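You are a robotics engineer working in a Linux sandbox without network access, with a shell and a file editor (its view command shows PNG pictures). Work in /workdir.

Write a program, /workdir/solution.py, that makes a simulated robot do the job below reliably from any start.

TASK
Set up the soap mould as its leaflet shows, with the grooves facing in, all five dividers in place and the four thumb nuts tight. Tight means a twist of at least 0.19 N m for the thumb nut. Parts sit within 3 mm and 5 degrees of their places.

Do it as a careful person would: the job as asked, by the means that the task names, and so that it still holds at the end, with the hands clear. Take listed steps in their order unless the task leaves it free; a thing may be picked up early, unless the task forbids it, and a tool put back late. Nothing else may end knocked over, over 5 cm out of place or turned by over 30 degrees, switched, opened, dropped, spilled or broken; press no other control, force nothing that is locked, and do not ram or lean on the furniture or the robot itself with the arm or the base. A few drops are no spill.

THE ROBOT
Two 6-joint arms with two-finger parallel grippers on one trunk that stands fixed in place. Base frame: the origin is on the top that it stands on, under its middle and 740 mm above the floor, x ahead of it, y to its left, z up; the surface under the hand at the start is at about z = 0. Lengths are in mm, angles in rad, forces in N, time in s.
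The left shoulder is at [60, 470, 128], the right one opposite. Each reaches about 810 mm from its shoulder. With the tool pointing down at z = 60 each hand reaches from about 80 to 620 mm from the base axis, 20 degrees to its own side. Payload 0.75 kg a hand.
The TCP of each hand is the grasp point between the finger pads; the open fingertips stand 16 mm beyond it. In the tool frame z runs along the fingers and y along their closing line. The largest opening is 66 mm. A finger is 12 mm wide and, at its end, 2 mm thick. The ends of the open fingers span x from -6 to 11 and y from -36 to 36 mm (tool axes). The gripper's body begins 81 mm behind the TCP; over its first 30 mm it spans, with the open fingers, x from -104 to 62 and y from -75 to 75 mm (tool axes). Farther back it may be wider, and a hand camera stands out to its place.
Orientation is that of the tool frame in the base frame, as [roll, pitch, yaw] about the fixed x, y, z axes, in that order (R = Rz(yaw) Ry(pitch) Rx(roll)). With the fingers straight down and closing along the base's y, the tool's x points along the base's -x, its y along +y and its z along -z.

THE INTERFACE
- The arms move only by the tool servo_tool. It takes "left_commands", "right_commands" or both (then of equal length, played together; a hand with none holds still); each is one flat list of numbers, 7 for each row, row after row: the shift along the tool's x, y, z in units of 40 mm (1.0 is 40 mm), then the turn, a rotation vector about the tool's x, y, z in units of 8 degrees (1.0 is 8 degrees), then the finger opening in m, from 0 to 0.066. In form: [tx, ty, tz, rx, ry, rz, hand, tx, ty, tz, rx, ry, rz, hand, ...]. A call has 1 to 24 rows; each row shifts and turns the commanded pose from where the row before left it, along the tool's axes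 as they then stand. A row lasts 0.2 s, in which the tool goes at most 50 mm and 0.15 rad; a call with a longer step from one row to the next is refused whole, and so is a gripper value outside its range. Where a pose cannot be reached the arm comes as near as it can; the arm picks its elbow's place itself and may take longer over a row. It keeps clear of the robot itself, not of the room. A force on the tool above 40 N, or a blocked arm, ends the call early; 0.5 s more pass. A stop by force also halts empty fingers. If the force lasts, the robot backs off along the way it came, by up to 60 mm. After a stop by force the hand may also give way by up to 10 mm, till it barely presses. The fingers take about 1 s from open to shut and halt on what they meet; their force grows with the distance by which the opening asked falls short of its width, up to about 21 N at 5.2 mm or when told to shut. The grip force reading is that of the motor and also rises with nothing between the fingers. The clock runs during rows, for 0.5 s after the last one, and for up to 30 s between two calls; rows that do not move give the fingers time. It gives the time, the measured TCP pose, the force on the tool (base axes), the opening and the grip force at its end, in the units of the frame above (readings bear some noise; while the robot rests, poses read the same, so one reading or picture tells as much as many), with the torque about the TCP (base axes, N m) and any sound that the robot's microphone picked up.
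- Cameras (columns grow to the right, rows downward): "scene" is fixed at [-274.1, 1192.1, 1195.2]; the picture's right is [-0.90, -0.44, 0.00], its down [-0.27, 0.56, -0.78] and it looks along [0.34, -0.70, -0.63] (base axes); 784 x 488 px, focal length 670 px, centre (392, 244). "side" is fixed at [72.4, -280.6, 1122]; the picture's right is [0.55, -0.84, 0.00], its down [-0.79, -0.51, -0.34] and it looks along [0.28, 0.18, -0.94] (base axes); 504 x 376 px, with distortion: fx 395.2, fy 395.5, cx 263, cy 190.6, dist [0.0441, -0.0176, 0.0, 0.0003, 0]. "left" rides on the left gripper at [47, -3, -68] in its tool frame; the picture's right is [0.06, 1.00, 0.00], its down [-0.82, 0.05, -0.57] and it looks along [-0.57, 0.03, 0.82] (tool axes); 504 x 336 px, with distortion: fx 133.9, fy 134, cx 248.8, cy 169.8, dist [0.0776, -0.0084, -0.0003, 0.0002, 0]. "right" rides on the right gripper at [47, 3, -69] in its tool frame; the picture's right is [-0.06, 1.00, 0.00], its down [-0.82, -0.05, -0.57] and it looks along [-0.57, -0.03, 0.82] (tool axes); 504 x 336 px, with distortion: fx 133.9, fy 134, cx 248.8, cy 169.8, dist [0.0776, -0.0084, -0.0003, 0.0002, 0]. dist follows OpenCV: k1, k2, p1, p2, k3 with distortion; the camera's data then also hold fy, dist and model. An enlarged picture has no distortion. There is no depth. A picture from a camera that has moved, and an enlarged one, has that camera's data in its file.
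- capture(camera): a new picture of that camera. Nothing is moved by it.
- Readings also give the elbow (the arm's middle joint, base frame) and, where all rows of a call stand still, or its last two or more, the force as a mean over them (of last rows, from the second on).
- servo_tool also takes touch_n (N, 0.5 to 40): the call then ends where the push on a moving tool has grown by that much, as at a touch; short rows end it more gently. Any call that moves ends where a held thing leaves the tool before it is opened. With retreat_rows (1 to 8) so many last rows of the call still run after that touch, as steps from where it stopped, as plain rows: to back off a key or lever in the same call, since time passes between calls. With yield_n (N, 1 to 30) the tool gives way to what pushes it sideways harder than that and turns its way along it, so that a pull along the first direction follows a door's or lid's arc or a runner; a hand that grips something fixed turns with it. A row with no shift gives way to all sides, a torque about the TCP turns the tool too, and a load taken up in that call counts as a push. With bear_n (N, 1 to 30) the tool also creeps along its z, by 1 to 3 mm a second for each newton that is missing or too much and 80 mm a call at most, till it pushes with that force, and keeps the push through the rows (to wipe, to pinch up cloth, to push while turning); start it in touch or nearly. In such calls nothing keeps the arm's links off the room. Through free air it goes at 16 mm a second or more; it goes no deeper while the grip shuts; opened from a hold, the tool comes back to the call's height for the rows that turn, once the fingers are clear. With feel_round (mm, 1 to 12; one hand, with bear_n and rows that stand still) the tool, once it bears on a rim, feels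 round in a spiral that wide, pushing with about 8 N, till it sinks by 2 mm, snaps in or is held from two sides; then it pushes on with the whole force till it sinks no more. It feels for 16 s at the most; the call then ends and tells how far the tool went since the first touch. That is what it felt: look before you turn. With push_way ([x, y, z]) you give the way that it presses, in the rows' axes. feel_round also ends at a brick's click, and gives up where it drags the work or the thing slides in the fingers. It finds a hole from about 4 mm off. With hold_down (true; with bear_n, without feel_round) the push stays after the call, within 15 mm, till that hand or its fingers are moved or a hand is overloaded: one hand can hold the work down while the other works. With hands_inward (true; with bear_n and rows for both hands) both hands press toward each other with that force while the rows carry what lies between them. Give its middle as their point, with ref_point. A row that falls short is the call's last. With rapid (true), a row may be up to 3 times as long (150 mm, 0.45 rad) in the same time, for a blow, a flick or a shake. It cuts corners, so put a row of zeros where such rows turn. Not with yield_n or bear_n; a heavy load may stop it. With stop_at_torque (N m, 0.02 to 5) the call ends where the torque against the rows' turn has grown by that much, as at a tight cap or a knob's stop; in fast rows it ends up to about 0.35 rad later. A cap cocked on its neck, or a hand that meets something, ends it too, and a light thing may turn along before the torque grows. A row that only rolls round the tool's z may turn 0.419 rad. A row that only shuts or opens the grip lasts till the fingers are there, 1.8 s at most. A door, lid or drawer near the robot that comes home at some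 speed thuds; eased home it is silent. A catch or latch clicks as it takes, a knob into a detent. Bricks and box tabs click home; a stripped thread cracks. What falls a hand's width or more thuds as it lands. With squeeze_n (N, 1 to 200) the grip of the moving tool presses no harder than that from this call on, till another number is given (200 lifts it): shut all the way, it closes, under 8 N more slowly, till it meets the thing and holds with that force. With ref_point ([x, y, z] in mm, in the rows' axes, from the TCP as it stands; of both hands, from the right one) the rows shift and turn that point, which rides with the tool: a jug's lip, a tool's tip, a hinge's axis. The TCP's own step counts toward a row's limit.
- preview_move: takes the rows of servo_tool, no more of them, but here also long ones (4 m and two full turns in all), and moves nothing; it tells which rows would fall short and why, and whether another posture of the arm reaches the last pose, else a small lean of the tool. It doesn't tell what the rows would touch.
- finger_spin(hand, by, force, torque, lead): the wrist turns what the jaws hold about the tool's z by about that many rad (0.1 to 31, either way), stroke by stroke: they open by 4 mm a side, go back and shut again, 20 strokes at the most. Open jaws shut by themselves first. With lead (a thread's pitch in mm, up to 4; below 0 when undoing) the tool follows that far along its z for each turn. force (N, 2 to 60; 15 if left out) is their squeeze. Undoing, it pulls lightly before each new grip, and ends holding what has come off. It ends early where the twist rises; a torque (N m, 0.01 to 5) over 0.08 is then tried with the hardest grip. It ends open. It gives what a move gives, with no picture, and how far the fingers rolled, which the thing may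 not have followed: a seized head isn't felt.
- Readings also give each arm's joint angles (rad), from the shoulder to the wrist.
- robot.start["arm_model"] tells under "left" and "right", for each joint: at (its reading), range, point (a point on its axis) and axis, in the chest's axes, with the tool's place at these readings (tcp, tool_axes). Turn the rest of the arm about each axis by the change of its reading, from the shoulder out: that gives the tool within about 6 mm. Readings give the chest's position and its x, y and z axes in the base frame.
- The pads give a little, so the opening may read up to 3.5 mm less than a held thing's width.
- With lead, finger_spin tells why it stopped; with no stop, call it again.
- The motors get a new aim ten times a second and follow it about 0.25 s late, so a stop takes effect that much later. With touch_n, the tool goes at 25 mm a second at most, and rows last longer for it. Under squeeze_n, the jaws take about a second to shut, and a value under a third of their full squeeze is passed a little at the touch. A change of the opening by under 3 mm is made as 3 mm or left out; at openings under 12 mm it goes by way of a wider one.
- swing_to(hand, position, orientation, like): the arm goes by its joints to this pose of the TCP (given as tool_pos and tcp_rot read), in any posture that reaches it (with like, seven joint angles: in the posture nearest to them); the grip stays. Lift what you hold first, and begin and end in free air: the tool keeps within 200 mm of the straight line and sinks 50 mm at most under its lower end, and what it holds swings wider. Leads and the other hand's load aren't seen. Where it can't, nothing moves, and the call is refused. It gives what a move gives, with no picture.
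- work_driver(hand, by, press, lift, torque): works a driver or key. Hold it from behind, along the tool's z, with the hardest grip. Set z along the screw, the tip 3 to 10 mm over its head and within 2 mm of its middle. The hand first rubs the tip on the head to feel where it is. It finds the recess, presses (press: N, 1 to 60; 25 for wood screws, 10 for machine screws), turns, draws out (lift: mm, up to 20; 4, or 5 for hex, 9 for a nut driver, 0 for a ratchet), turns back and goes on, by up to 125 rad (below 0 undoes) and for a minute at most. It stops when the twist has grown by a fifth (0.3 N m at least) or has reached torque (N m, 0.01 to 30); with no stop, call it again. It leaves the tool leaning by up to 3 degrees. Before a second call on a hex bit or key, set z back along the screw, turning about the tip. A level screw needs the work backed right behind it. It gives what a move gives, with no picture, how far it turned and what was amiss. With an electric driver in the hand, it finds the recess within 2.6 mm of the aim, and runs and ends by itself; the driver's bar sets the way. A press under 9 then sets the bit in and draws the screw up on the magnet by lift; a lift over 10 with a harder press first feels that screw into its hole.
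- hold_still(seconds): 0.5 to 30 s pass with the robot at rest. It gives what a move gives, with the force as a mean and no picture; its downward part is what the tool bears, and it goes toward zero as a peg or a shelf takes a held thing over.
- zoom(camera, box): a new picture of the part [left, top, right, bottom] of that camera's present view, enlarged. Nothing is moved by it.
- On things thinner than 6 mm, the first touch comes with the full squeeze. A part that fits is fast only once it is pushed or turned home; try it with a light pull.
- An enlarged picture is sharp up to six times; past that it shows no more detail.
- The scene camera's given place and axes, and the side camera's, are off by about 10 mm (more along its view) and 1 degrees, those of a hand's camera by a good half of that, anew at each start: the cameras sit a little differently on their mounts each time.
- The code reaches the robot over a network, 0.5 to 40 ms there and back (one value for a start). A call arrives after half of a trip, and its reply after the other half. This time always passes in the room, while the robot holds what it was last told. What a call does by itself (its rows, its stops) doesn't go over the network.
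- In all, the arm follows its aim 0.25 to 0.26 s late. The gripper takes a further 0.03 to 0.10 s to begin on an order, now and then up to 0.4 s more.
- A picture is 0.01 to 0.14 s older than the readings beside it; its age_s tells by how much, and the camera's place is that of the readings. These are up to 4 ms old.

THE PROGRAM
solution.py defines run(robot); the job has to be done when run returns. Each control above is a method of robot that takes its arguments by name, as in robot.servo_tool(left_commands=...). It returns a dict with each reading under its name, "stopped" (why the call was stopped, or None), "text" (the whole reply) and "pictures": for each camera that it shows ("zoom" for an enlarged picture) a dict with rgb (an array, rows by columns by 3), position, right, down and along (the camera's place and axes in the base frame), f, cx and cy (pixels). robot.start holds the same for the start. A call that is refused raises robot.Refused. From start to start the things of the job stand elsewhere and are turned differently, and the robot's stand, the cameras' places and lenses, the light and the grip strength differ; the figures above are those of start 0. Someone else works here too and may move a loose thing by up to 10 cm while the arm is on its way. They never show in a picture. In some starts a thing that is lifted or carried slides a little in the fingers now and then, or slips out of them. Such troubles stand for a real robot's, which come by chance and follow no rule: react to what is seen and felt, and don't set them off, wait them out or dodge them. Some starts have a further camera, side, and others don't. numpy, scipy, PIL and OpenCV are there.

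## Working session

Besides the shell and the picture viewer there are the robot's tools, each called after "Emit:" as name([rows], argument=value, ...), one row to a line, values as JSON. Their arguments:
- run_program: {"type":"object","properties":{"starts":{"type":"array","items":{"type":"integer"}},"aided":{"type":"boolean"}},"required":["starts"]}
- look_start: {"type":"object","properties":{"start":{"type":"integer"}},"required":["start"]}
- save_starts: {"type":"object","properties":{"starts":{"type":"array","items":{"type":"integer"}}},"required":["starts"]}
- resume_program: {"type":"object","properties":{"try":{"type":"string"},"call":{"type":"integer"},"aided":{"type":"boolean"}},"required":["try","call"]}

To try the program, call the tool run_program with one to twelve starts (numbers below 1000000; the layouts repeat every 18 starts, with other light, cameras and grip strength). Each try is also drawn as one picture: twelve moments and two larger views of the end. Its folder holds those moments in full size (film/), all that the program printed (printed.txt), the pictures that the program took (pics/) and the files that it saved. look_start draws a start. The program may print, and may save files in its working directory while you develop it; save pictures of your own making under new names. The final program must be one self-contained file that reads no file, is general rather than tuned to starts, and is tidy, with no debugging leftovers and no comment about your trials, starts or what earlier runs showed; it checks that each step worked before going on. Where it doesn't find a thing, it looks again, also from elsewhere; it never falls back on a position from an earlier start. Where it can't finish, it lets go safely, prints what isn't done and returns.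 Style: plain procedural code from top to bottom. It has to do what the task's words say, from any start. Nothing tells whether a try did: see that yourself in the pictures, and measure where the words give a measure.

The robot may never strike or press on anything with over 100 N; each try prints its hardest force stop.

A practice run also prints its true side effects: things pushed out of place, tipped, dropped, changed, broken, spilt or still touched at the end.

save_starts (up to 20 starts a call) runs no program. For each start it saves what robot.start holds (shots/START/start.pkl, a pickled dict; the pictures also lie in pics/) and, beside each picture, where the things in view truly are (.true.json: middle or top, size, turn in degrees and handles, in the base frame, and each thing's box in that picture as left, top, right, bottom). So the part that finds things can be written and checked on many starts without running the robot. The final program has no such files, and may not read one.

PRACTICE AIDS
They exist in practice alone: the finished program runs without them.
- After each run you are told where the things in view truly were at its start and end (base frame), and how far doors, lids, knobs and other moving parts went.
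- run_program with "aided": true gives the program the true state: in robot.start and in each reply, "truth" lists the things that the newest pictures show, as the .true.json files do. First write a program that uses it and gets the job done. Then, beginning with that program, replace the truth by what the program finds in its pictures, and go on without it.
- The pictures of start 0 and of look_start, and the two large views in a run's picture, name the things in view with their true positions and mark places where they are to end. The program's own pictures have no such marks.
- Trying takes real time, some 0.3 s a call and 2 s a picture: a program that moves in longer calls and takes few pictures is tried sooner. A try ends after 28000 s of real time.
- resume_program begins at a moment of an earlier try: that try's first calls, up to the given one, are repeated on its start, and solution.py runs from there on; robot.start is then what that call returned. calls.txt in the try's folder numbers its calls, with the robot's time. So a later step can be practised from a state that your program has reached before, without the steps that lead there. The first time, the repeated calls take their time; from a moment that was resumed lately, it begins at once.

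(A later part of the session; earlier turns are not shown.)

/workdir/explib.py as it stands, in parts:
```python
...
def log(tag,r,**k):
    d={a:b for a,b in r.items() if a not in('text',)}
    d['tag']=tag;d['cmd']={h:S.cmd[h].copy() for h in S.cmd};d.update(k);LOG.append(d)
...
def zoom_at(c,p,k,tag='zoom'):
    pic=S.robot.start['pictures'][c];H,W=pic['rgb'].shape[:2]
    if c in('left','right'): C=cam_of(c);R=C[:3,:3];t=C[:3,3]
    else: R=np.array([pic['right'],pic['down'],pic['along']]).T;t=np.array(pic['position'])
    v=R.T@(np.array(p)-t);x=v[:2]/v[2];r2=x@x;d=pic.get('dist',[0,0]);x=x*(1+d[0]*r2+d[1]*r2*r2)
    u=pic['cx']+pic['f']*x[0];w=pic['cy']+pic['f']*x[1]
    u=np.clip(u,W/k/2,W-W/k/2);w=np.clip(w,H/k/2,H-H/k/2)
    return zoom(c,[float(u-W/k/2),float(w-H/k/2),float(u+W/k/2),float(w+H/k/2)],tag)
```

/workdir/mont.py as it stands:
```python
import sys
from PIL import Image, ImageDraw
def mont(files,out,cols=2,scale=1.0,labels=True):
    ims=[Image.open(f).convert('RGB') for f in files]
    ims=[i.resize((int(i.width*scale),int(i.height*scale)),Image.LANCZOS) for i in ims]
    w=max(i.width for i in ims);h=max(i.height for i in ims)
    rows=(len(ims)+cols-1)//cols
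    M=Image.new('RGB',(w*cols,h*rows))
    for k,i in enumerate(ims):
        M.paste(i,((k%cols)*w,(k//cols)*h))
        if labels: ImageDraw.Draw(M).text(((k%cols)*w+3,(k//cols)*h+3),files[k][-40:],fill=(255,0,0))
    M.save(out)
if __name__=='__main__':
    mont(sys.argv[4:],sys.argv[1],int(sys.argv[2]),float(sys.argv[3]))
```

View /workdir/v/a.png

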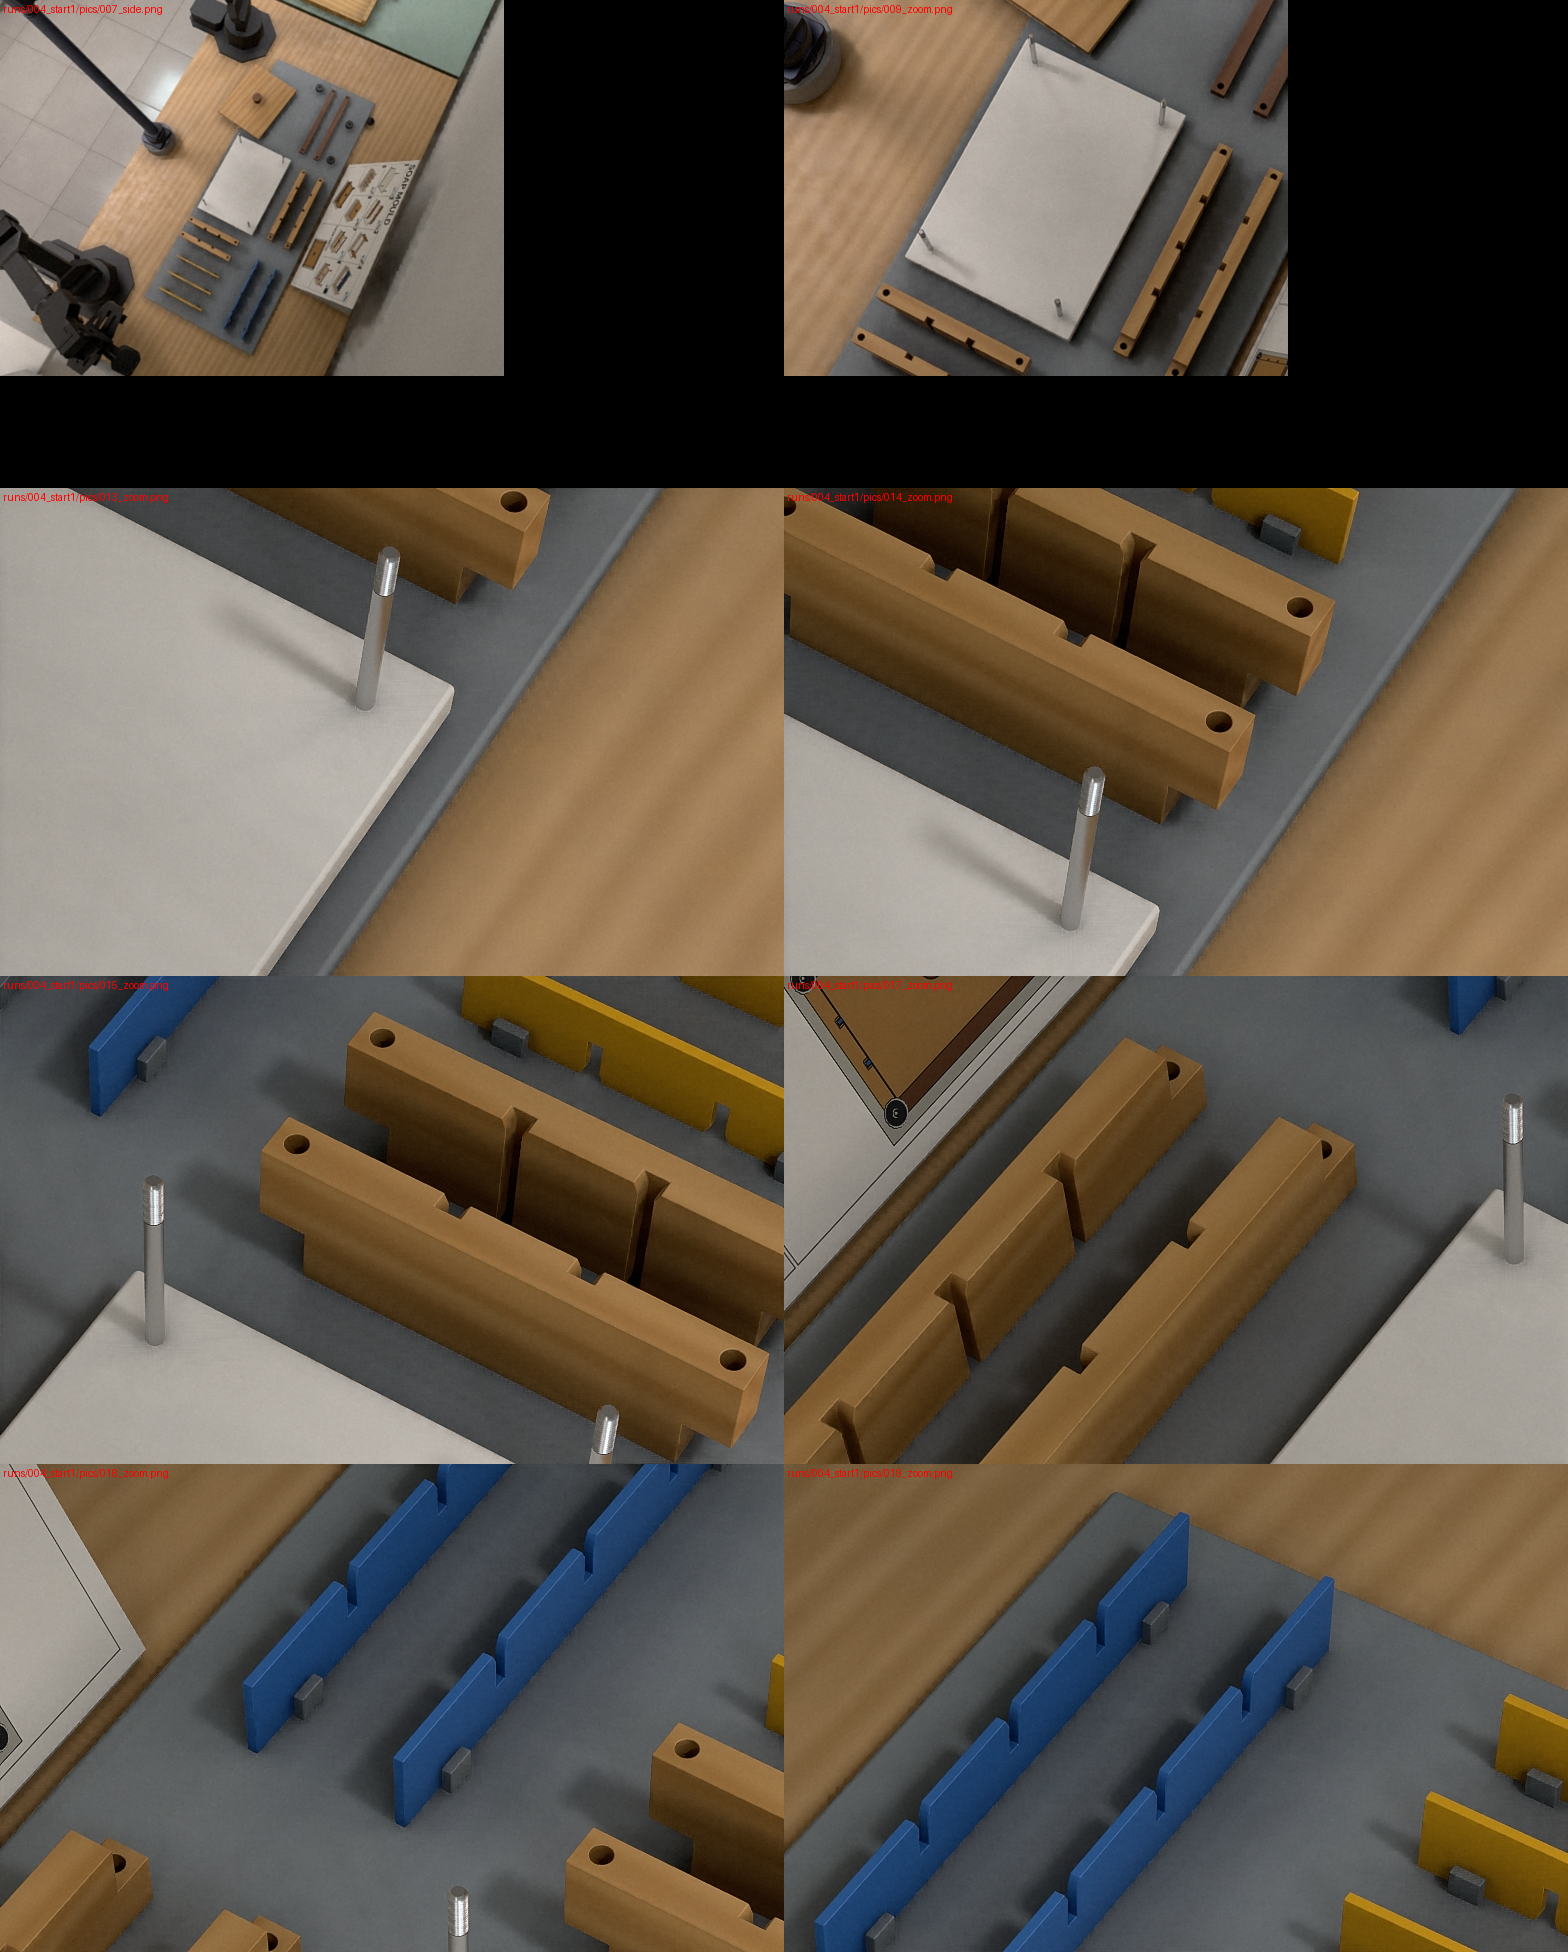

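View /workdir/v/b.png

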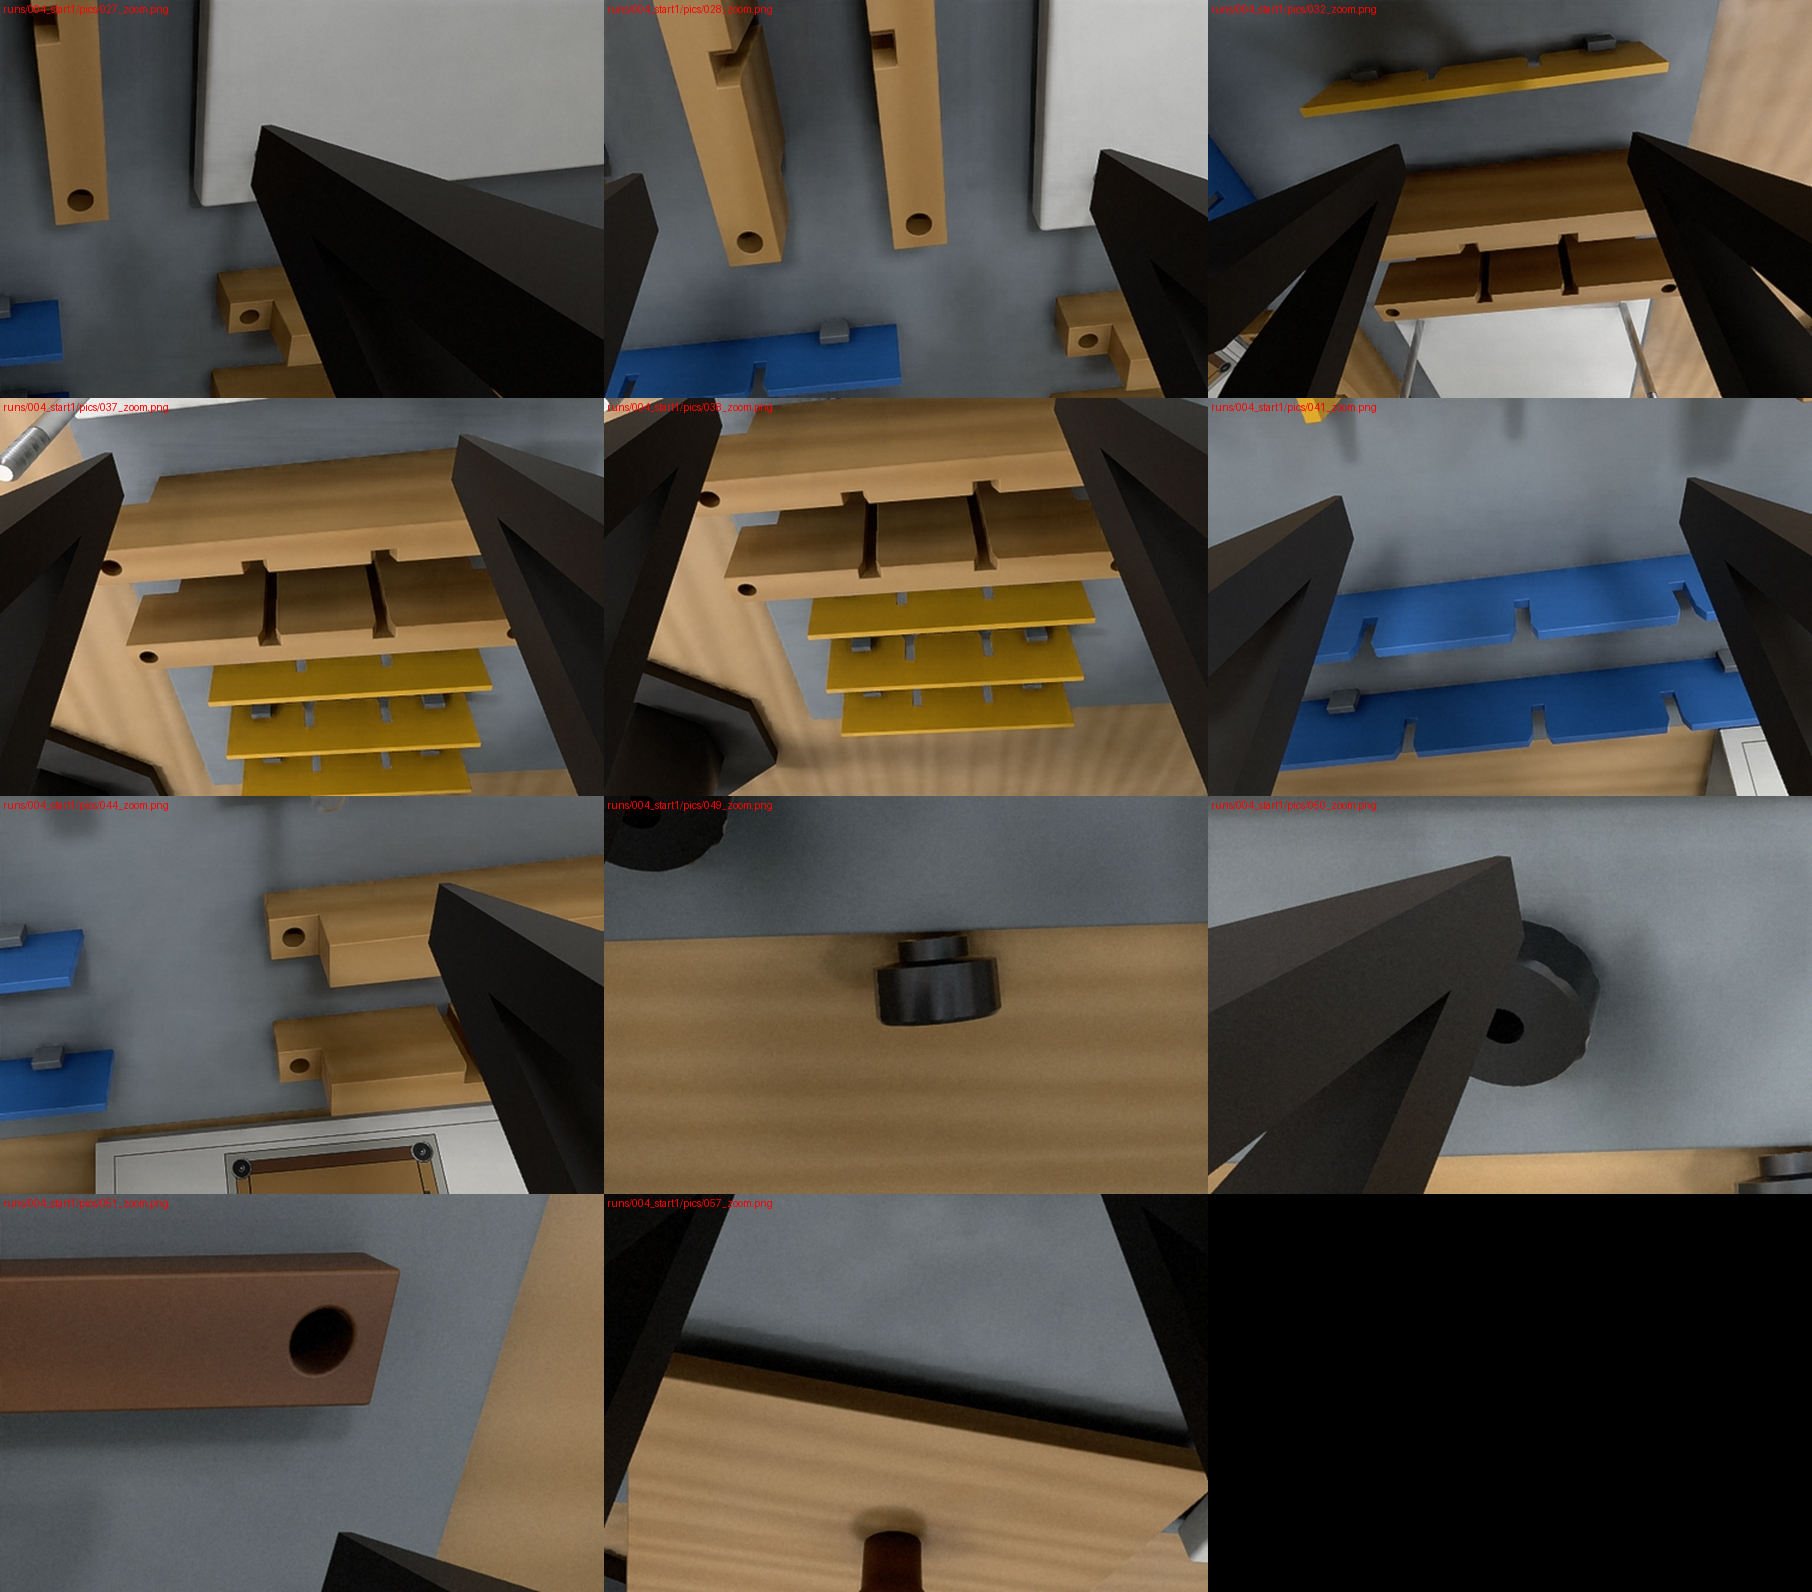

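```bash
cd /workdir
cat > vis0.py <<'E'
import numpy as np, cv2, pickle
from scipy.spatial.transform import Rotation as Rot
np.set_printoptions(precision=2,suppress=True,linewidth=170)
def camT(p):
    T=np.eye(4);T[:3,:3]=Rot.from_matrix(np.array([p['right'],p['down'],p['along']]).T).as_matrix();T[:3,3]=p['position'];return T
def proj(p,T,X):
    v=(np.asarray(X,float)-T[:3,3])@T[:3,:3];return v[...,:2]/v[...,2:]*p['f']+[p['cx'],p['cy']]
def rect(p,T,o,ex,ey,xr,yr,s=8,grid=10,off=-0.5):
    xs=np.arange(xr[0],xr[1],1/s);ys=np.arange(yr[1],yr[0],-1/s)
    X=np.array(o)+xs[None,:,None]*np.array(ex)+ys[:,None,None]*np.array(ey)
    uv=(proj(p,T,X)+off).astype(np.float32);im=cv2.remap(p['rgb'],uv[...,0],uv[...,1],cv2.INTER_CUBIC)
    im=np.ascontiguousarray(im[...,::-1]);ov=im.copy()
    for x in np.arange(np.ceil(xr[0]/grid)*grid,xr[1],grid):
        u=int(round((x-xr[0])*s));cv2.line(ov,(u,0),(u,len(ys)),(0,255,0),1);cv2.putText(im,'%g'%x,(u+1,10),0,.35,(0,0,255))
    for y in np.arange(np.ceil(yr[0]/grid)*grid,yr[1],grid):
        u=int(round((yr[1]-y)*s));cv2.line(ov,(0,u),(len(xs),u),(0,255,0),1);cv2.putText(im,'%g'%y,(0,u-1),0,.35,(0,0,255))
    return cv2.addWeighted(im,.7,ov,.3,0)
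def stack(ims,cols):
    h=max(i.shape[0] for i in ims);w=max(i.shape[1] for i in ims);rows=-(-len(ims)//cols);M=np.zeros((h*rows,w*cols,3),np.uint8)
    for k,i in enumerate(ims):M[k//cols*h:k//cols*h+i.shape[0],k%cols*w:k%cols*w+i.shape[1]]=i
    return M
E
python3 - <<'E'
from vis0 import *
from scipy.optimize import least_squares
L=pickle.load(open('runs/004_start1/log.pkl','rb'))
Z=[d['pictures']['zoom'] for d in L if d['tag']=='zoom' and d['cam']=='scene']
# hand picked corners of parts with known places (index in Z, pixel, world)
pts=[(5,(550,112),(220,-241,60)),(5,(470,228),(220,-191,60)),(5,(446,263),(220,-175,60)),(6,(373,36),(386,-241,60)),(6,(349,69),(386,-225,60)),(6,(288,141),(386,-191,60)),(6,(262,177),(386,-175,60)),
(9,(243,222),(520,-194,42)),(9,(394,296),(462,-194,42)),(10,(399,49),(520,-416,42)),(10,(543,113),(462,-416,42))]
T0=camT(Z[0])
def T_(x):
    T=T0.copy();T[:3,:3]=T0[:3,:3]@Rot.from_rotvec(x[3:]/1000).as_matrix();T[:3,3]+=x[:3];return T
def res(x): return np.r_[np.concatenate([proj(Z[i],T_(x),X)-uv for i,uv,X in pts]),x/15]
r=least_squares(res,np.zeros(6));print(r.x,r.fun)
T=T_(r.x);pickle.dump(T,open('v/T1.pkl','wb'))
cv2.imwrite('v/a.png',stack([rect(Z[0],T,(0,0,20),(0,1,0),(-1,0,0),(-160,150),(-410,-190),3),rect(L[0]['pictures']['scene'],T,(0,0,10),(0,1,0),(-1,0,0),(-480,480),(-640,-120),1,20)],2))
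E
```

```text
[-14.82  -4.6    5.36 -13.62 -17.59  12.01] [ 1.15  0.59  1.   -1.34 -1.3   1.08  1.12  0.36 -1.86  0.59  0.76  0.49 -1.22 -1.06  1.15 -0.39  0.19 -0.41 -0.67  0.44 -0.35 -0.34 -0.99 -0.31  0.36 -0.91 -1.17  0.8 ]
```

View /workdir/v/a.png

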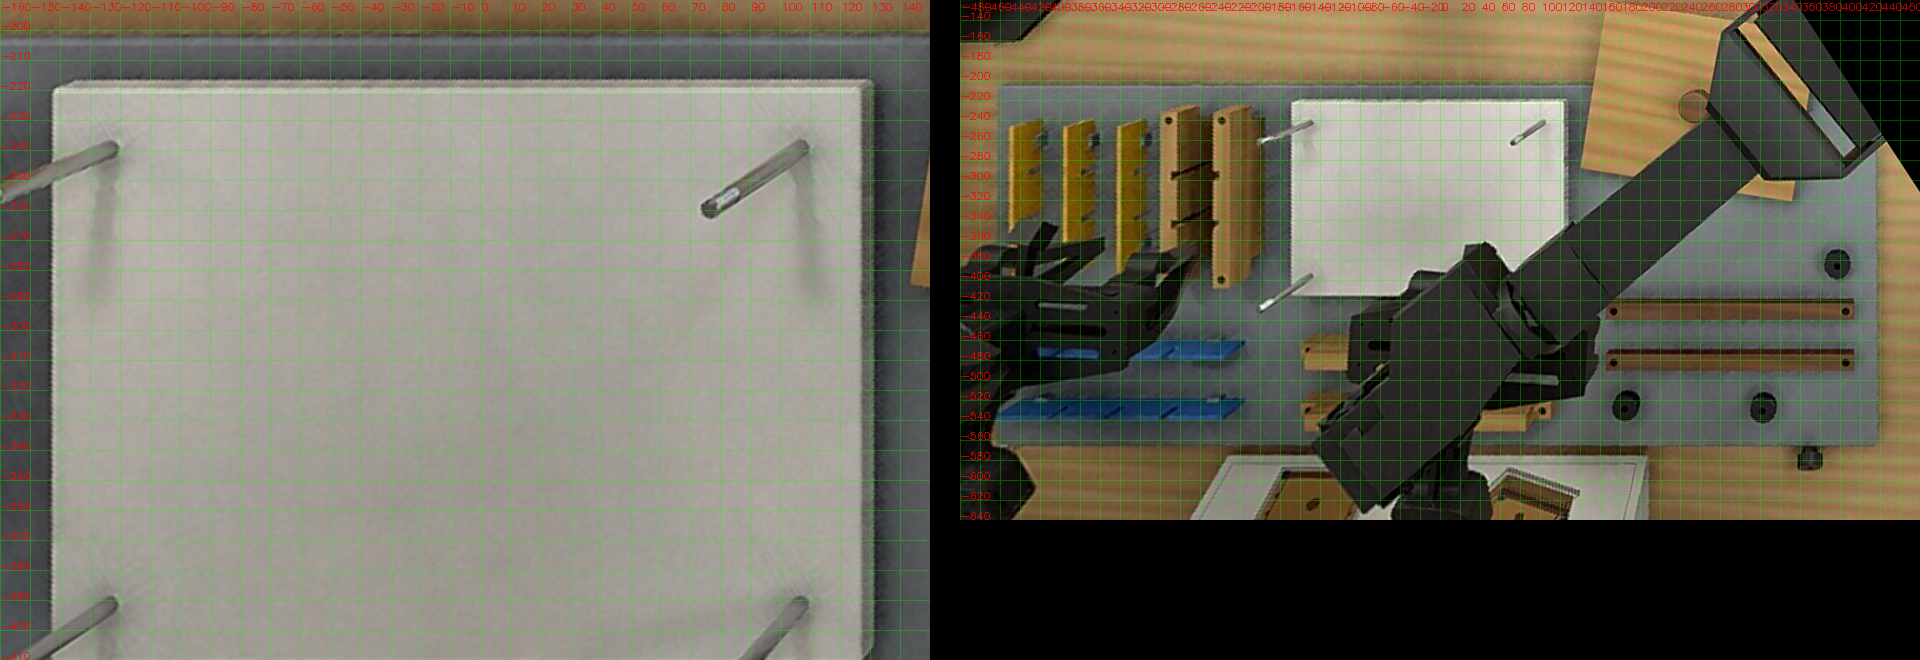

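```bash
mkdir -p /workdir/src; cd /workdir; cat > src/a_geom.py <<'E'
from types import SimpleNamespace as Record

import cv2
import numpy as np
from scipy.spatial.transform import Rotation

# ---------------------------------------------------------------- poses (mm, rad)

X, Y, Z = np.eye(3)
DEG = np.pi / 180


def norm(v):
    return np.linalg.norm(v, axis=-1)


def unit(v):
    return np.asarray(v, float) / (norm(v)[..., None] + 1e-12)


def turn(rotvec):
    return cv2.Rodrigues(np.asarray(rotvec, float).reshape(3, 1))[0]


def rotvec(R):
    return Rotation.from_matrix(R).as_rotvec()


def pose(p=(0, 0, 0), R=np.eye(3)):
    T = np.eye(4)
    T[:3, :3], T[:3, 3] = R, p
    return T


def inv(T):
    return pose(-T[:3, :3].T @ T[:3, 3], T[:3, :3].T)


def apply(T, points):
    return np.asarray(points, float) @ T[:3, :3].T + T[:3, 3]


def shifted(T, d):
    return pose(T[:3, 3] + d, T[:3, :3])


def turned(T, rv, about):
    """T turned by the rotation vector rv about the point `about`."""
    R = turn(rv)
    return pose(about + R @ (T[:3, 3] - about), R @ T[:3, :3])


def from_vec(v):
    return pose(v[:3], turn(v[3:]))


def to_vec(T):
    return np.r_[T[:3, 3], rotvec(T[:3, :3])]


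def between(A, B, share):
    step = rotvec(A[:3, :3].T @ B[:3, :3])
    return pose(A[:3, 3] + share * (B[:3, 3] - A[:3, 3]), A[:3, :3] @ turn(share * step))


def gap(A, B):
    """Distance and angle between two poses."""
    return norm(A[:3, 3] - B[:3, 3]), norm(rotvec(A[:3, :3].T @ B[:3, :3]))

E
cat > src/b_shapes.py <<'E'

# ---------------------------------------------------------------- shapes of the kit
# A shape is a set of edge points (place, tangent, the two faces' normals), round shafts
# whose outline depends on the view, and boxes that hide what lies behind them.

def new_shape(colour):
    return Record(colour=colour, edges=np.zeros((0, 4, 3)), shafts=[], boxes=[])


def add_line(shape, a, b, n1, n2, step=0.5):
    a, b = np.array(a, float), np.array(b, float)
    length = norm(b - a)
    trim = min(0.8, length / 4) / length
    t = np.linspace(trim, 1 - trim, int(length / step) + 1)[:, None]
    rows = np.broadcast_arrays(a + t * (b - a), unit(b - a), unit(n1), unit(n2))
    shape.edges = np.concatenate([shape.edges, np.stack(rows, 1)])


def add_ring(shape, centre, radius, face, outward=1):
    t = np.linspace(0, 2 * np.pi, int(radius * 4 * np.pi), endpoint=False)[:, None]
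    out = np.cos(t) * X + np.sin(t) * Y
    rows = np.broadcast_arrays(np.array(centre) + radius * out, np.cross(Z, out), face * Z, outward * out)
    shape.edges = np.concatenate([shape.edges, np.stack(rows, 1)])


def add_shaft(shape, x, y, radius, z0, z1, rings=(1, -1)):
    shape.shafts.append((x, y, radius, z0, z1))
    for face in rings:
        add_ring(shape, (x, y, z1 if face > 0 else z0), radius, face)
    for a, b in ((0.92, 0.37), (0.37, 0.92), (0.7, 0.7)):
        shape.boxes.append([(x - a * radius, y - b * radius, z0), (x + a * radius, y + b * radius, z1)])


def add_slab(shape, outline, half, gaps=()):
    """A board with this anticlockwise x-z outline; the top edge of its +y face has gaps."""
    points = np.array([(x, 0, z) for x, z in outline], float)
    ends = np.roll(points, -1, 0)
    normals = np.cross(Y, unit(ends - points))
    for a, b, n, before in zip(points, ends, normals, np.roll(normals, 1, 0)):
        add_line(shape, a - half * Y, a + half * Y, n, before)
        add_line(shape, a - half * Y, b - half * Y, n, -Y)
        cuts = [a[0], b[0]]
        if abs(n[2]) > 0.9:
            cuts = sorted(cuts + [x for g in gaps for x in g if min(cuts) < x < max(cuts)])
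        for x0, x1 in zip(cuts[::2], cuts[1::2]):
            add_line(shape, (x0, half, a[2]), (x1, half, b[2]), n, Y)


def add_block(shape, x, y, z0, z1):
    add_slab(shape, [(-x, z0), (x, z0), (x, z1), (-x, z1)], y)
    shape.boxes.append([(-x, -y, z0), (x, y, z1)])


def wall_shape(half, height, ears_up, grooves):
    shape, top, body = new_shape("wood"), height / 2, half - D.lap
    lap = D.ear - top
    if ears_up:
        right = [(body, -top), (body, lap), (half, lap), (half, top)]
    else:
        right = [(half, -top), (half, lap), (body, lap), (body, top)]
    add_slab(shape, right + [(-x, z) for x, z in right[::-1]], 8, [(g - D.mouth, g + D.mouth) for g in grooves])
    ear = (lap, top) if ears_up else (-top, lap)
    shape.boxes += [[(-body, -8, -top), (body, 8, top)], [(-half, -8, ear[0]), (half, 8, ear[1])]]
    for side in (-1, 1):
        add_ring(shape, (side * (half - 8), 0, ear[1]), D.hole, 1, -1)
        add_ring(shape, (side * (half - 8), 0, ear[0]), D.hole, -1, -1)
        for g in grooves:
            add_line(shape, (g + side * D.mouth, 8, top), (g + side * D.mouth, 8 - D.depth, top), Z, -side * X)
            add_line(shape, (g + side * D.groove, 8, -top), (g + side * D.groove, 8, top - D.flare), Y, -side * X)
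    for g in grooves:
        add_line(shape, (g - D.mouth, 8 - D.depth, top), (g + D.mouth, 8 - D.depth, top), Z, Y)
    return shape


def divider_shape(colour, half, slots, slots_up):
    shape = new_shape(colour)
    outline = [(-half, -16), (half, -16), (half, 16)]
    for s in sorted(slots, reverse=True):
        side = [(D.slot_mouth, 16), (D.slot, 16 - D.slot_flare), (D.slot, D.slot_end)]
        outline += [(s + x, z) for x, z in side] + [(s - x, z) for x, z in side[::-1]]
    outline.append((-half, 16))
    if not slots_up:
        outline = [(-x, -z) for x, z in outline]
    add_slab(shape, outline, 2)
    shape.boxes.append([(-half, -2, -16), (half, 2, 16)])
    return shape


def bar_shape():
    shape = new_shape("brown")
    add_block(shape, 122, 8, -6, 6)
    for side in (-1, 1):
        for face in (-1, 1):
            add_ring(shape, (side * 114, 0, 6 * face), D.hole, face, -1)
    return shape


def lid_shape():
    shape = new_shape("wood")
    add_block(shape, 105, 83, D.lid0, D.lid1)
    shape.boxes.append([(-D.plug_x, -D.plug_y, -21.5), (D.plug_x, D.plug_y, D.lid0)])
    return shape


def knob_shape():
    shape = new_shape("brown")
    add_shaft(shape, 0, 0, D.neck, D.lid1, D.knob0, rings=(-1,))
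    add_shaft(shape, 0, 0, D.knob, D.knob0, 21.5)
    return shape


def nut_shape():
    shape = new_shape("black")
    add_shaft(shape, 0, 0, D.nut, D.nut0, 8)
    add_shaft(shape, 0, 0, D.boss, -8, D.nut0, rings=(-1,))
    add_ring(shape, (0, 0, 8), D.nut_hole, 1, -1)
    return shape


def plate_shape():
    shape = new_shape("white")
    add_block(shape, D.plate_x, D.plate_y, 10, D.plate_z)
    return shape


def rods_shape():
    shape = new_shape("steel")
    for x in (-75, 75):
        for y in (-114, 114):
            add_shaft(shape, x, y, D.rod, D.plate_z, D.rod_top - 2, rings=(-1,))
            add_ring(shape, (x, y, D.rod_top), D.rod_tip, 1)
    return shape


def mat_shape():
    shape = new_shape("grey")
    add_block(shape, D.mat_x, D.mat_y, 0, 10)
    return shape


D = Record(lap=16, ear=20, mouth=4.5, depth=6, groove=2.5, flare=6, hole=4.25, slot_mouth=4.5, slot=2.5, slot_flare=4, slot_end=0,
           lid0=-17.5, lid1=-7.5, plug_x=100, plug_y=62, neck=9, knob0=12, knob=13, nut=12.7, nut0=-3, boss=7, nut_hole=3.2,
           plate_x=95, plate_y=134, plate_z=20, rod=3, rod_top=95, rod_tip=2, mat_x=180, mat_y=438, gl=54, gs=23)


def make_shapes():
    return {"long wall": wall_shape(122, 40, False, (-D.gl, 0, D.gl)), "short wall": wall_shape(83, 50, True, (-D.gs, D.gs)),
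            "long divider": divider_shape("blue", 111, (-D.gl, 0, D.gl), True), "short divider": divider_shape("yellow", 72, (-D.gs, D.gs), False),
            "bar": bar_shape(), "lid": lid_shape(), "knob": knob_shape(), "nut": nut_shape(), "plate": plate_shape(), "rods": rods_shape(), "mat": mat_shape()}
E
cat > src/c_fit.py <<'E'

# ---------------------------------------------------------------- fitting shapes to pictures
# Cameras and things hang on frames; a frame has a pose in its parent and a belief about it.

def new_frame(T, parent=None):
    return Record(T=T.copy(), parent=parent, mean=T.copy(), cov=np.eye(6))


def believe(frame, T, mm, degrees):
    """Expect the frame at T, give or take so much along and about its parent's axes."""
    axes = np.kron(np.eye(2), T[:3, :3])
    sigma = np.r_[np.broadcast_to(mm, 3), np.broadcast_to(degrees, 3) * DEG]
    frame.T, frame.mean, frame.cov = T.copy(), T.copy(), axes.T @ np.diag(sigma ** 2) @ axes
    return frame


def chain(frame):
    return [frame] + chain(frame.parent) if frame else []


def world(frame):
    return world(frame.parent) @ frame.T if frame else np.eye(4)


def new_view(picture, frame):
    rgb = cv2.GaussianBlur(picture["rgb"].astype(np.float32), (0, 0), 0.7)
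    tone = np.log(rgb + 25)
    gx, gy = (cv2.Sobel(tone, cv2.CV_32F, *d, scale=1 / 8) for d in ((1, 0), (0, 1)))
    return Record(frame=frame, rgb=rgb, gx=gx, gy=gy, grain=float(np.median(norm(gx))), f=picture["f"],
                  centre=np.array([picture["cx"], picture["cy"]]) - 0.5, size=np.array(rgb.shape[1::-1]), maps={})


def project(view, points):
    local = apply(inv(world(view.frame)), points)
    return local[..., :2] / np.maximum(local[..., 2:], 1e-3) * view.f + view.centre


def sample(image, uv):
    uv = uv.astype(np.float32)
    return cv2.remap(image, uv[..., 0], uv[..., 1], cv2.INTER_LINEAR)


def hidden(eye, points, things):
    """Which points are hidden from the eye by the things' boxes."""
    out = np.zeros(len(points), bool)
    for thing in things:
        back = inv(world(thing.frame))
        start = apply(back, eye)
        ray = apply(back, points) - start + 1e-9
        boxes = np.array(thing.shape.boxes, float).reshape(-1, 2, 1, 3)
        a, b = (boxes[:, 0] + 0.3 - start) / ray, (boxes[:, 1] - 0.3 - start) / ray
        near, far = np.minimum(a, b).max(-1), np.maximum(a, b).min(-1)
        out |= ((near < far) & (near < 1) & (far > 0)).any(0)
    return out


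def outline(shape, eye):
    """All edge points of a shape for an eye in its own frame."""
    edges = [shape.edges]
    for x, y, radius, z0, z1 in shape.shafts:
        towards = (eye - (x, y, 0)) * (1, 1, 0)
        sine = min(radius / norm(towards), 0.99)
        z = np.arange(z0 + 0.8, z1 - 0.5, 0.5)[:, None]
        for side in (-1, 1):
            out = sine * unit(towards) + side * np.sqrt(1 - sine ** 2) * np.cross(Z, unit(towards))
            rows = (x, y, 0) + radius * out + z * Z, Z, out + unit(towards) / 4, out - unit(towards) / 4
            edges.append(np.stack(np.broadcast_arrays(*rows), 1))
    return np.concatenate(edges)


def seen_edges(view, thing, blockers, spacing=5):
    """The thing's edge points that the view should show, some pixels apart."""
    C, T = world(view.frame), world(thing.frame)
    eye = apply(inv(T), C[:3, 3])
    edges = outline(thing.shape, eye)
    facing = np.einsum("nkj,nj->nk", edges[:, 2:], unit(eye - edges[:, 0]))
    points = apply(T, edges[:, 0])
    uv = project(view, points)
    along = project(view, points + 0.5 * edges[:, 1] @ T[:3, :3].T) - uv
    keep = np.flatnonzero((facing.max(1) > 0.03) & (uv > 3).all(1) & (uv < view.size - 4).all(1))
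    keep = keep[np.diff(np.cumsum(norm(along[keep])) // spacing, prepend=-1) > 0]
    keep = keep[~hidden(C[:3, 3], points[keep], blockers)]
    points, uv = points[keep], uv[keep]
    normal = unit(along[keep])[:, ::-1] * (1, -1)
    outward = project(view, points + 0.1 * edges[keep, 2:].sum(1) @ T[:3, :3].T) - uv
    normal *= np.where((normal * outward).sum(1) < 0, -1, 1)[:, None]
    return Record(points=points, uv=uv, normal=normal, rim=facing[keep].min(1) < 0.03, index=keep)


def edge_slopes(view, thing, seen, free):
    """How far each edge point moves along its normal as the free frames move."""
    C = world(view.frame)
    local = apply(inv(C), seen.points)
    pull = np.c_[seen.normal, -(seen.normal * local[:, :2]).sum(1) / local[:, 2]] * view.f / local[:, 2:]
    pull = pull @ C[:3, :3].T
    columns = []
    for frame in free:
        sign = any(f is frame for f in chain(thing.frame)) - any(f is frame for f in chain(view.frame))
        W = world(frame)
        columns += [sign * pull @ W[:3, :3], sign * np.cross(seen.points - W[:3, 3], pull) @ W[:3, :3]]
    return np.hstack(columns)


def edge_candidates(view, thing, seen, reach, count=5):
    """For each edge point the best picture edges along its normal: offsets and merits."""
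    widest = int(reach.max()) + 3
    steps = np.arange(-widest, widest + 1)
    uv = seen.uv[:, None] + steps[:, None] * seen.normal[:, None]
    nx, ny = seen.normal.T[..., None, None]
    side = 1.5 * seen.normal[:, None, ::-1] * (1, -1)
    gx, gy = (sum(sample(g, uv + k * side) for k in (-1, 0, 1)) / 3 for g in (view.gx, view.gy))
    across, along = norm(gx * nx + gy * ny), norm(gy * nx - gx * ny)
    merit = np.clip(across - 1.5 * along - view.grain, 0, None) / (across + 0.025)
    own = sample(colour_map(view, thing.shape.colour), uv)
    inner, outer = np.roll(own, 2, 1), np.roll(own, -2, 1)
    merit *= np.where(seen.rim[:, None], (0.1 + 0.9 * inner) * (1 - 0.5 * outer), 0.1 + 0.6 * np.minimum(inner, outer))
    before, after = np.roll(across, 1, 1), np.roll(across, -1, 1)
    merit *= (across > before) & (across >= after) & (abs(steps) <= reach[:, None])
    offset = steps + 0.5 * (after - before) / np.maximum(2 * across - before - after, 1e-9)
    best = np.argsort(-merit * np.exp(-(steps / reach[:, None]) ** 2), 1)[:, :count]
    return np.clip(np.take_along_axis(offset, best, 1), -widest, widest), np.take_along_axis(merit, best, 1)


def settle(slopes, offsets, merits, blur, weight, info, away, starts, widths):
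    """Robust linear fit from several starts; returns the best step, its information and its support."""
    steps, rows = starts, slopes * np.sqrt(weight)[:, None]
    outer = (rows[:, :, None] * rows[:, None]).reshape(len(rows), -1)
    for width in widths:
        sigma = np.hypot(blur, width)
        miss = offsets - (steps @ slopes.T)[..., None]
        like = merits * np.exp(-0.5 * (miss / sigma[:, None]) ** 2)
        share = like / (like.sum(-1, keepdims=True) + 0.15) / sigma[:, None] ** 2
        H = (share.sum(-1) @ outer).reshape(-1, *info.shape) + info
        pull = ((share * miss).sum(-1) * weight) @ slopes - (steps + away) @ info
        steps = steps + np.linalg.solve(H, pull[..., None])[..., 0]
    miss = offsets - (steps @ slopes.T)[..., None]
    support = (merits * np.exp(-0.5 * (miss / (1.5 * blur[:, None])) ** 2)).max(-1)
    score = 3 * support @ weight - 0.5 * (((steps + away) @ info) * (steps + away)).sum(1)
    best = np.argmax(score)
    return steps[best], H[best], support[best]


def fit(views, things, free, blockers, tries=24, rounds=3):
    """Move the free frames till the things' edges lie on those in the views.

    Leaves each free frame's uncertainty in .spread, and on each thing how many edge
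    points were in view (.shown) and how well the pictures bore them out (.match).
    """
    info = np.zeros((6 * len(free),) * 2)
    for k, frame in enumerate(free):
        info[6 * k:6 * k + 6, 6 * k:6 * k + 6] = np.linalg.inv(frame.cov)
    cov = prior = np.linalg.inv(info)
    rng = np.random.default_rng(0)
    for n in range(rounds):
        found = []
        for view in views:
            for k, thing in enumerate(things):
                seen = seen_edges(view, thing, blockers)
                if len(seen.uv) >= 3:
                    slopes = edge_slopes(view, thing, seen, free)
                    sigma = np.sqrt(((slopes @ (cov + prior / 30 ** n)) * slopes).sum(1))
                    offsets, merits = edge_candidates(view, thing, seen, np.clip(2.5 * sigma + 3, 3, 60))
                    blur = np.hypot(0.6, 0.15 * view.f / norm(seen.points - world(view.frame)[:3, 3]))
                    weight = np.full(len(blur), 0.4 / np.sqrt(1 + len(blur) / 80))
                    found.append((slopes, offsets, merits, blur, weight, np.minimum(sigma, 25), np.full(len(blur), k)))
        if not found:
            support = owner = np.zeros(0)
            break
        slopes, offsets, merits, blur, weight, sigma, owner = map(np.concatenate, zip(*found))
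        away = np.concatenate([to_vec(inv(frame.mean) @ frame.T) for frame in free])
        starts = rng.standard_normal((tries if n == 0 else 1, len(info))) @ np.linalg.cholesky(prior).T
        starts[0] = 0
        widths = [sigma * s for s in (0.6, 0.5, 0.4, 0.3, 0.2, 0.15, 0.1, 0.05, 0.02, 0, 0)]
        step, H, support = settle(slopes, offsets, merits, blur, weight, info, away, starts, widths)
        cov = np.linalg.inv(H)
        for k, frame in enumerate(free):
            frame.T = frame.T @ from_vec(step[6 * k:6 * k + 6])
    for k, frame in enumerate(free):
        frame.spread = cov[6 * k:6 * k + 6, 6 * k:6 * k + 6]
    for k, thing in enumerate(things):
        thing.shown = int((owner == k).sum())
        thing.match = float(support[owner == k].sum() / max(thing.shown, 1))
    return cov
E
cat > dev.py <<'E'
import pickle,json,glob,time,sys,os
SRC=os.environ.get('SRC','a_geom b_shapes c_fit').split()
for _f in SRC: exec(compile(open(f'/workdir/src/{_f}.py').read(),_f,'exec'))
np.set_printoptions(precision=2,suppress=True,linewidth=170)
from vis0 import camT,rect,stack
if 'colour_map' not in globals():
    def colour_map(view,c): return np.full(view.rgb.shape[:2],0.7,np.float32)
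def draw(view,things,blockers=None,k=1.5,crop=None):
    im=cv2.resize(np.clip(view.rgb,0,255).astype(np.uint8)[...,::-1],None,fx=k,fy=k,interpolation=cv2.INTER_CUBIC)
    for t in things:
        s=seen_edges(view,t,blockers if blockers is not None else things,spacing=4)
        for p,r in zip(s.uv,s.rim): 
            cv2.circle(im,tuple(np.round(((p+.5)*k-.5)*16).astype(int)),8,(0,255,0) if r else (255,0,255),-1,cv2.LINE_AA,4)
    return im
NAME={'long mould wall':'long wall','short mould wall':'short wall','clamp bar':'bar','mould lid':'lid','thumb nut':'nut'}
def truth(i):
    T={}
    for f in glob.glob(f'/workdir/shots/{i%18}/pics/*.true.json'):
        for t in json.load(open(f))['things']: T[(t['name'],tuple(t['centre']))]=t
    return [(NAME.get(t['name'],t['name']),pose(t['centre'],turn(Z*t['yaw']*DEG)),t['tilt']) for k,t in sorted(T.items())]
E
cat > m1.py <<'E'
from dev import *
L=pickle.load(open('runs/004_start1/log.pkl','rb'))
SH=make_shapes()
def th(k,fr): return Record(kind=k,shape=SH[k],frame=fr)
base=believe(new_frame(np.eye(4)),pose((315,-5,0)),(3,3,.01),.01)
mat=believe(new_frame(np.eye(4)),pose((385,-3,0)),(5,5,.01),.01)
things=[th('plate',base),th('rods',base),th('mat',mat)];free=[base,mat]
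for k,T,tilt in truth(1):
    if tilt: continue
    fr=believe(new_frame(T),T,(.3,.3,.01),(.01,.01,.3));things.append(th(k,fr))
    if k=='lid':things.append(th('knob',fr));free.append(fr)
sc=believe(new_frame(np.eye(4)),pickle.load(open('v/T1.pkl','rb')),2,.1)
sd=believe(new_frame(np.eye(4)),camT(L[0]['pictures']['side']),10,1)
V=[new_view(d['pictures']['zoom'],sc) for d in L if d['tag']=='zoom' and d['cam']=='scene']+[new_view(d['pictures']['scene'],sc) for d in L if d['tag']=='cap' and d['cam']=='scene']
W=[new_view(d['pictures']['zoom'],sd) for d in L if d['tag']=='zoom' and d['cam']=='side']
t=time.time()
fit(V,things,[sc]+free,things);print(time.time()-t,base.T[:3,3],mat.T[:3,3],[(t.kind,t.shown,round(t.match,2)) for t in things])
fit(W,things,[sd],things)
cv2.imwrite('v/a.png',stack([draw(v,things,k=1.2) for v in [V[2],V[6],V[8],V[9],V[14],V[15]]],2))
E
python3 m1.py
```

```text
3.291668653488159 [315.39  -6.96   0.  ] [385.13  -5.15   0.  ] [('plate', 1937, 0.22), ('rods', 796, 0.12), ('mat', 2238, 0.21), ('bar', 690, 0.33), ('bar', 861, 0.33), ('long divider', 1039, 0.3), ('long divider', 717, 0.29), ('long wall', 1469, 0.29), ('long wall', 1353, 0.29), ('lid', 524, 0.34), ('knob', 140, 0.16), ('short divider', 658, 0.26), ('short divider', 877, 0.29), ('short divider', 1127, 0.29), ('short wall', 1558, 0.33), ('short wall', 1835, 0.3), ('nut', 20, 0.33), ('nut', 243, 0.25), ('nut', 127, 0.23)]
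```

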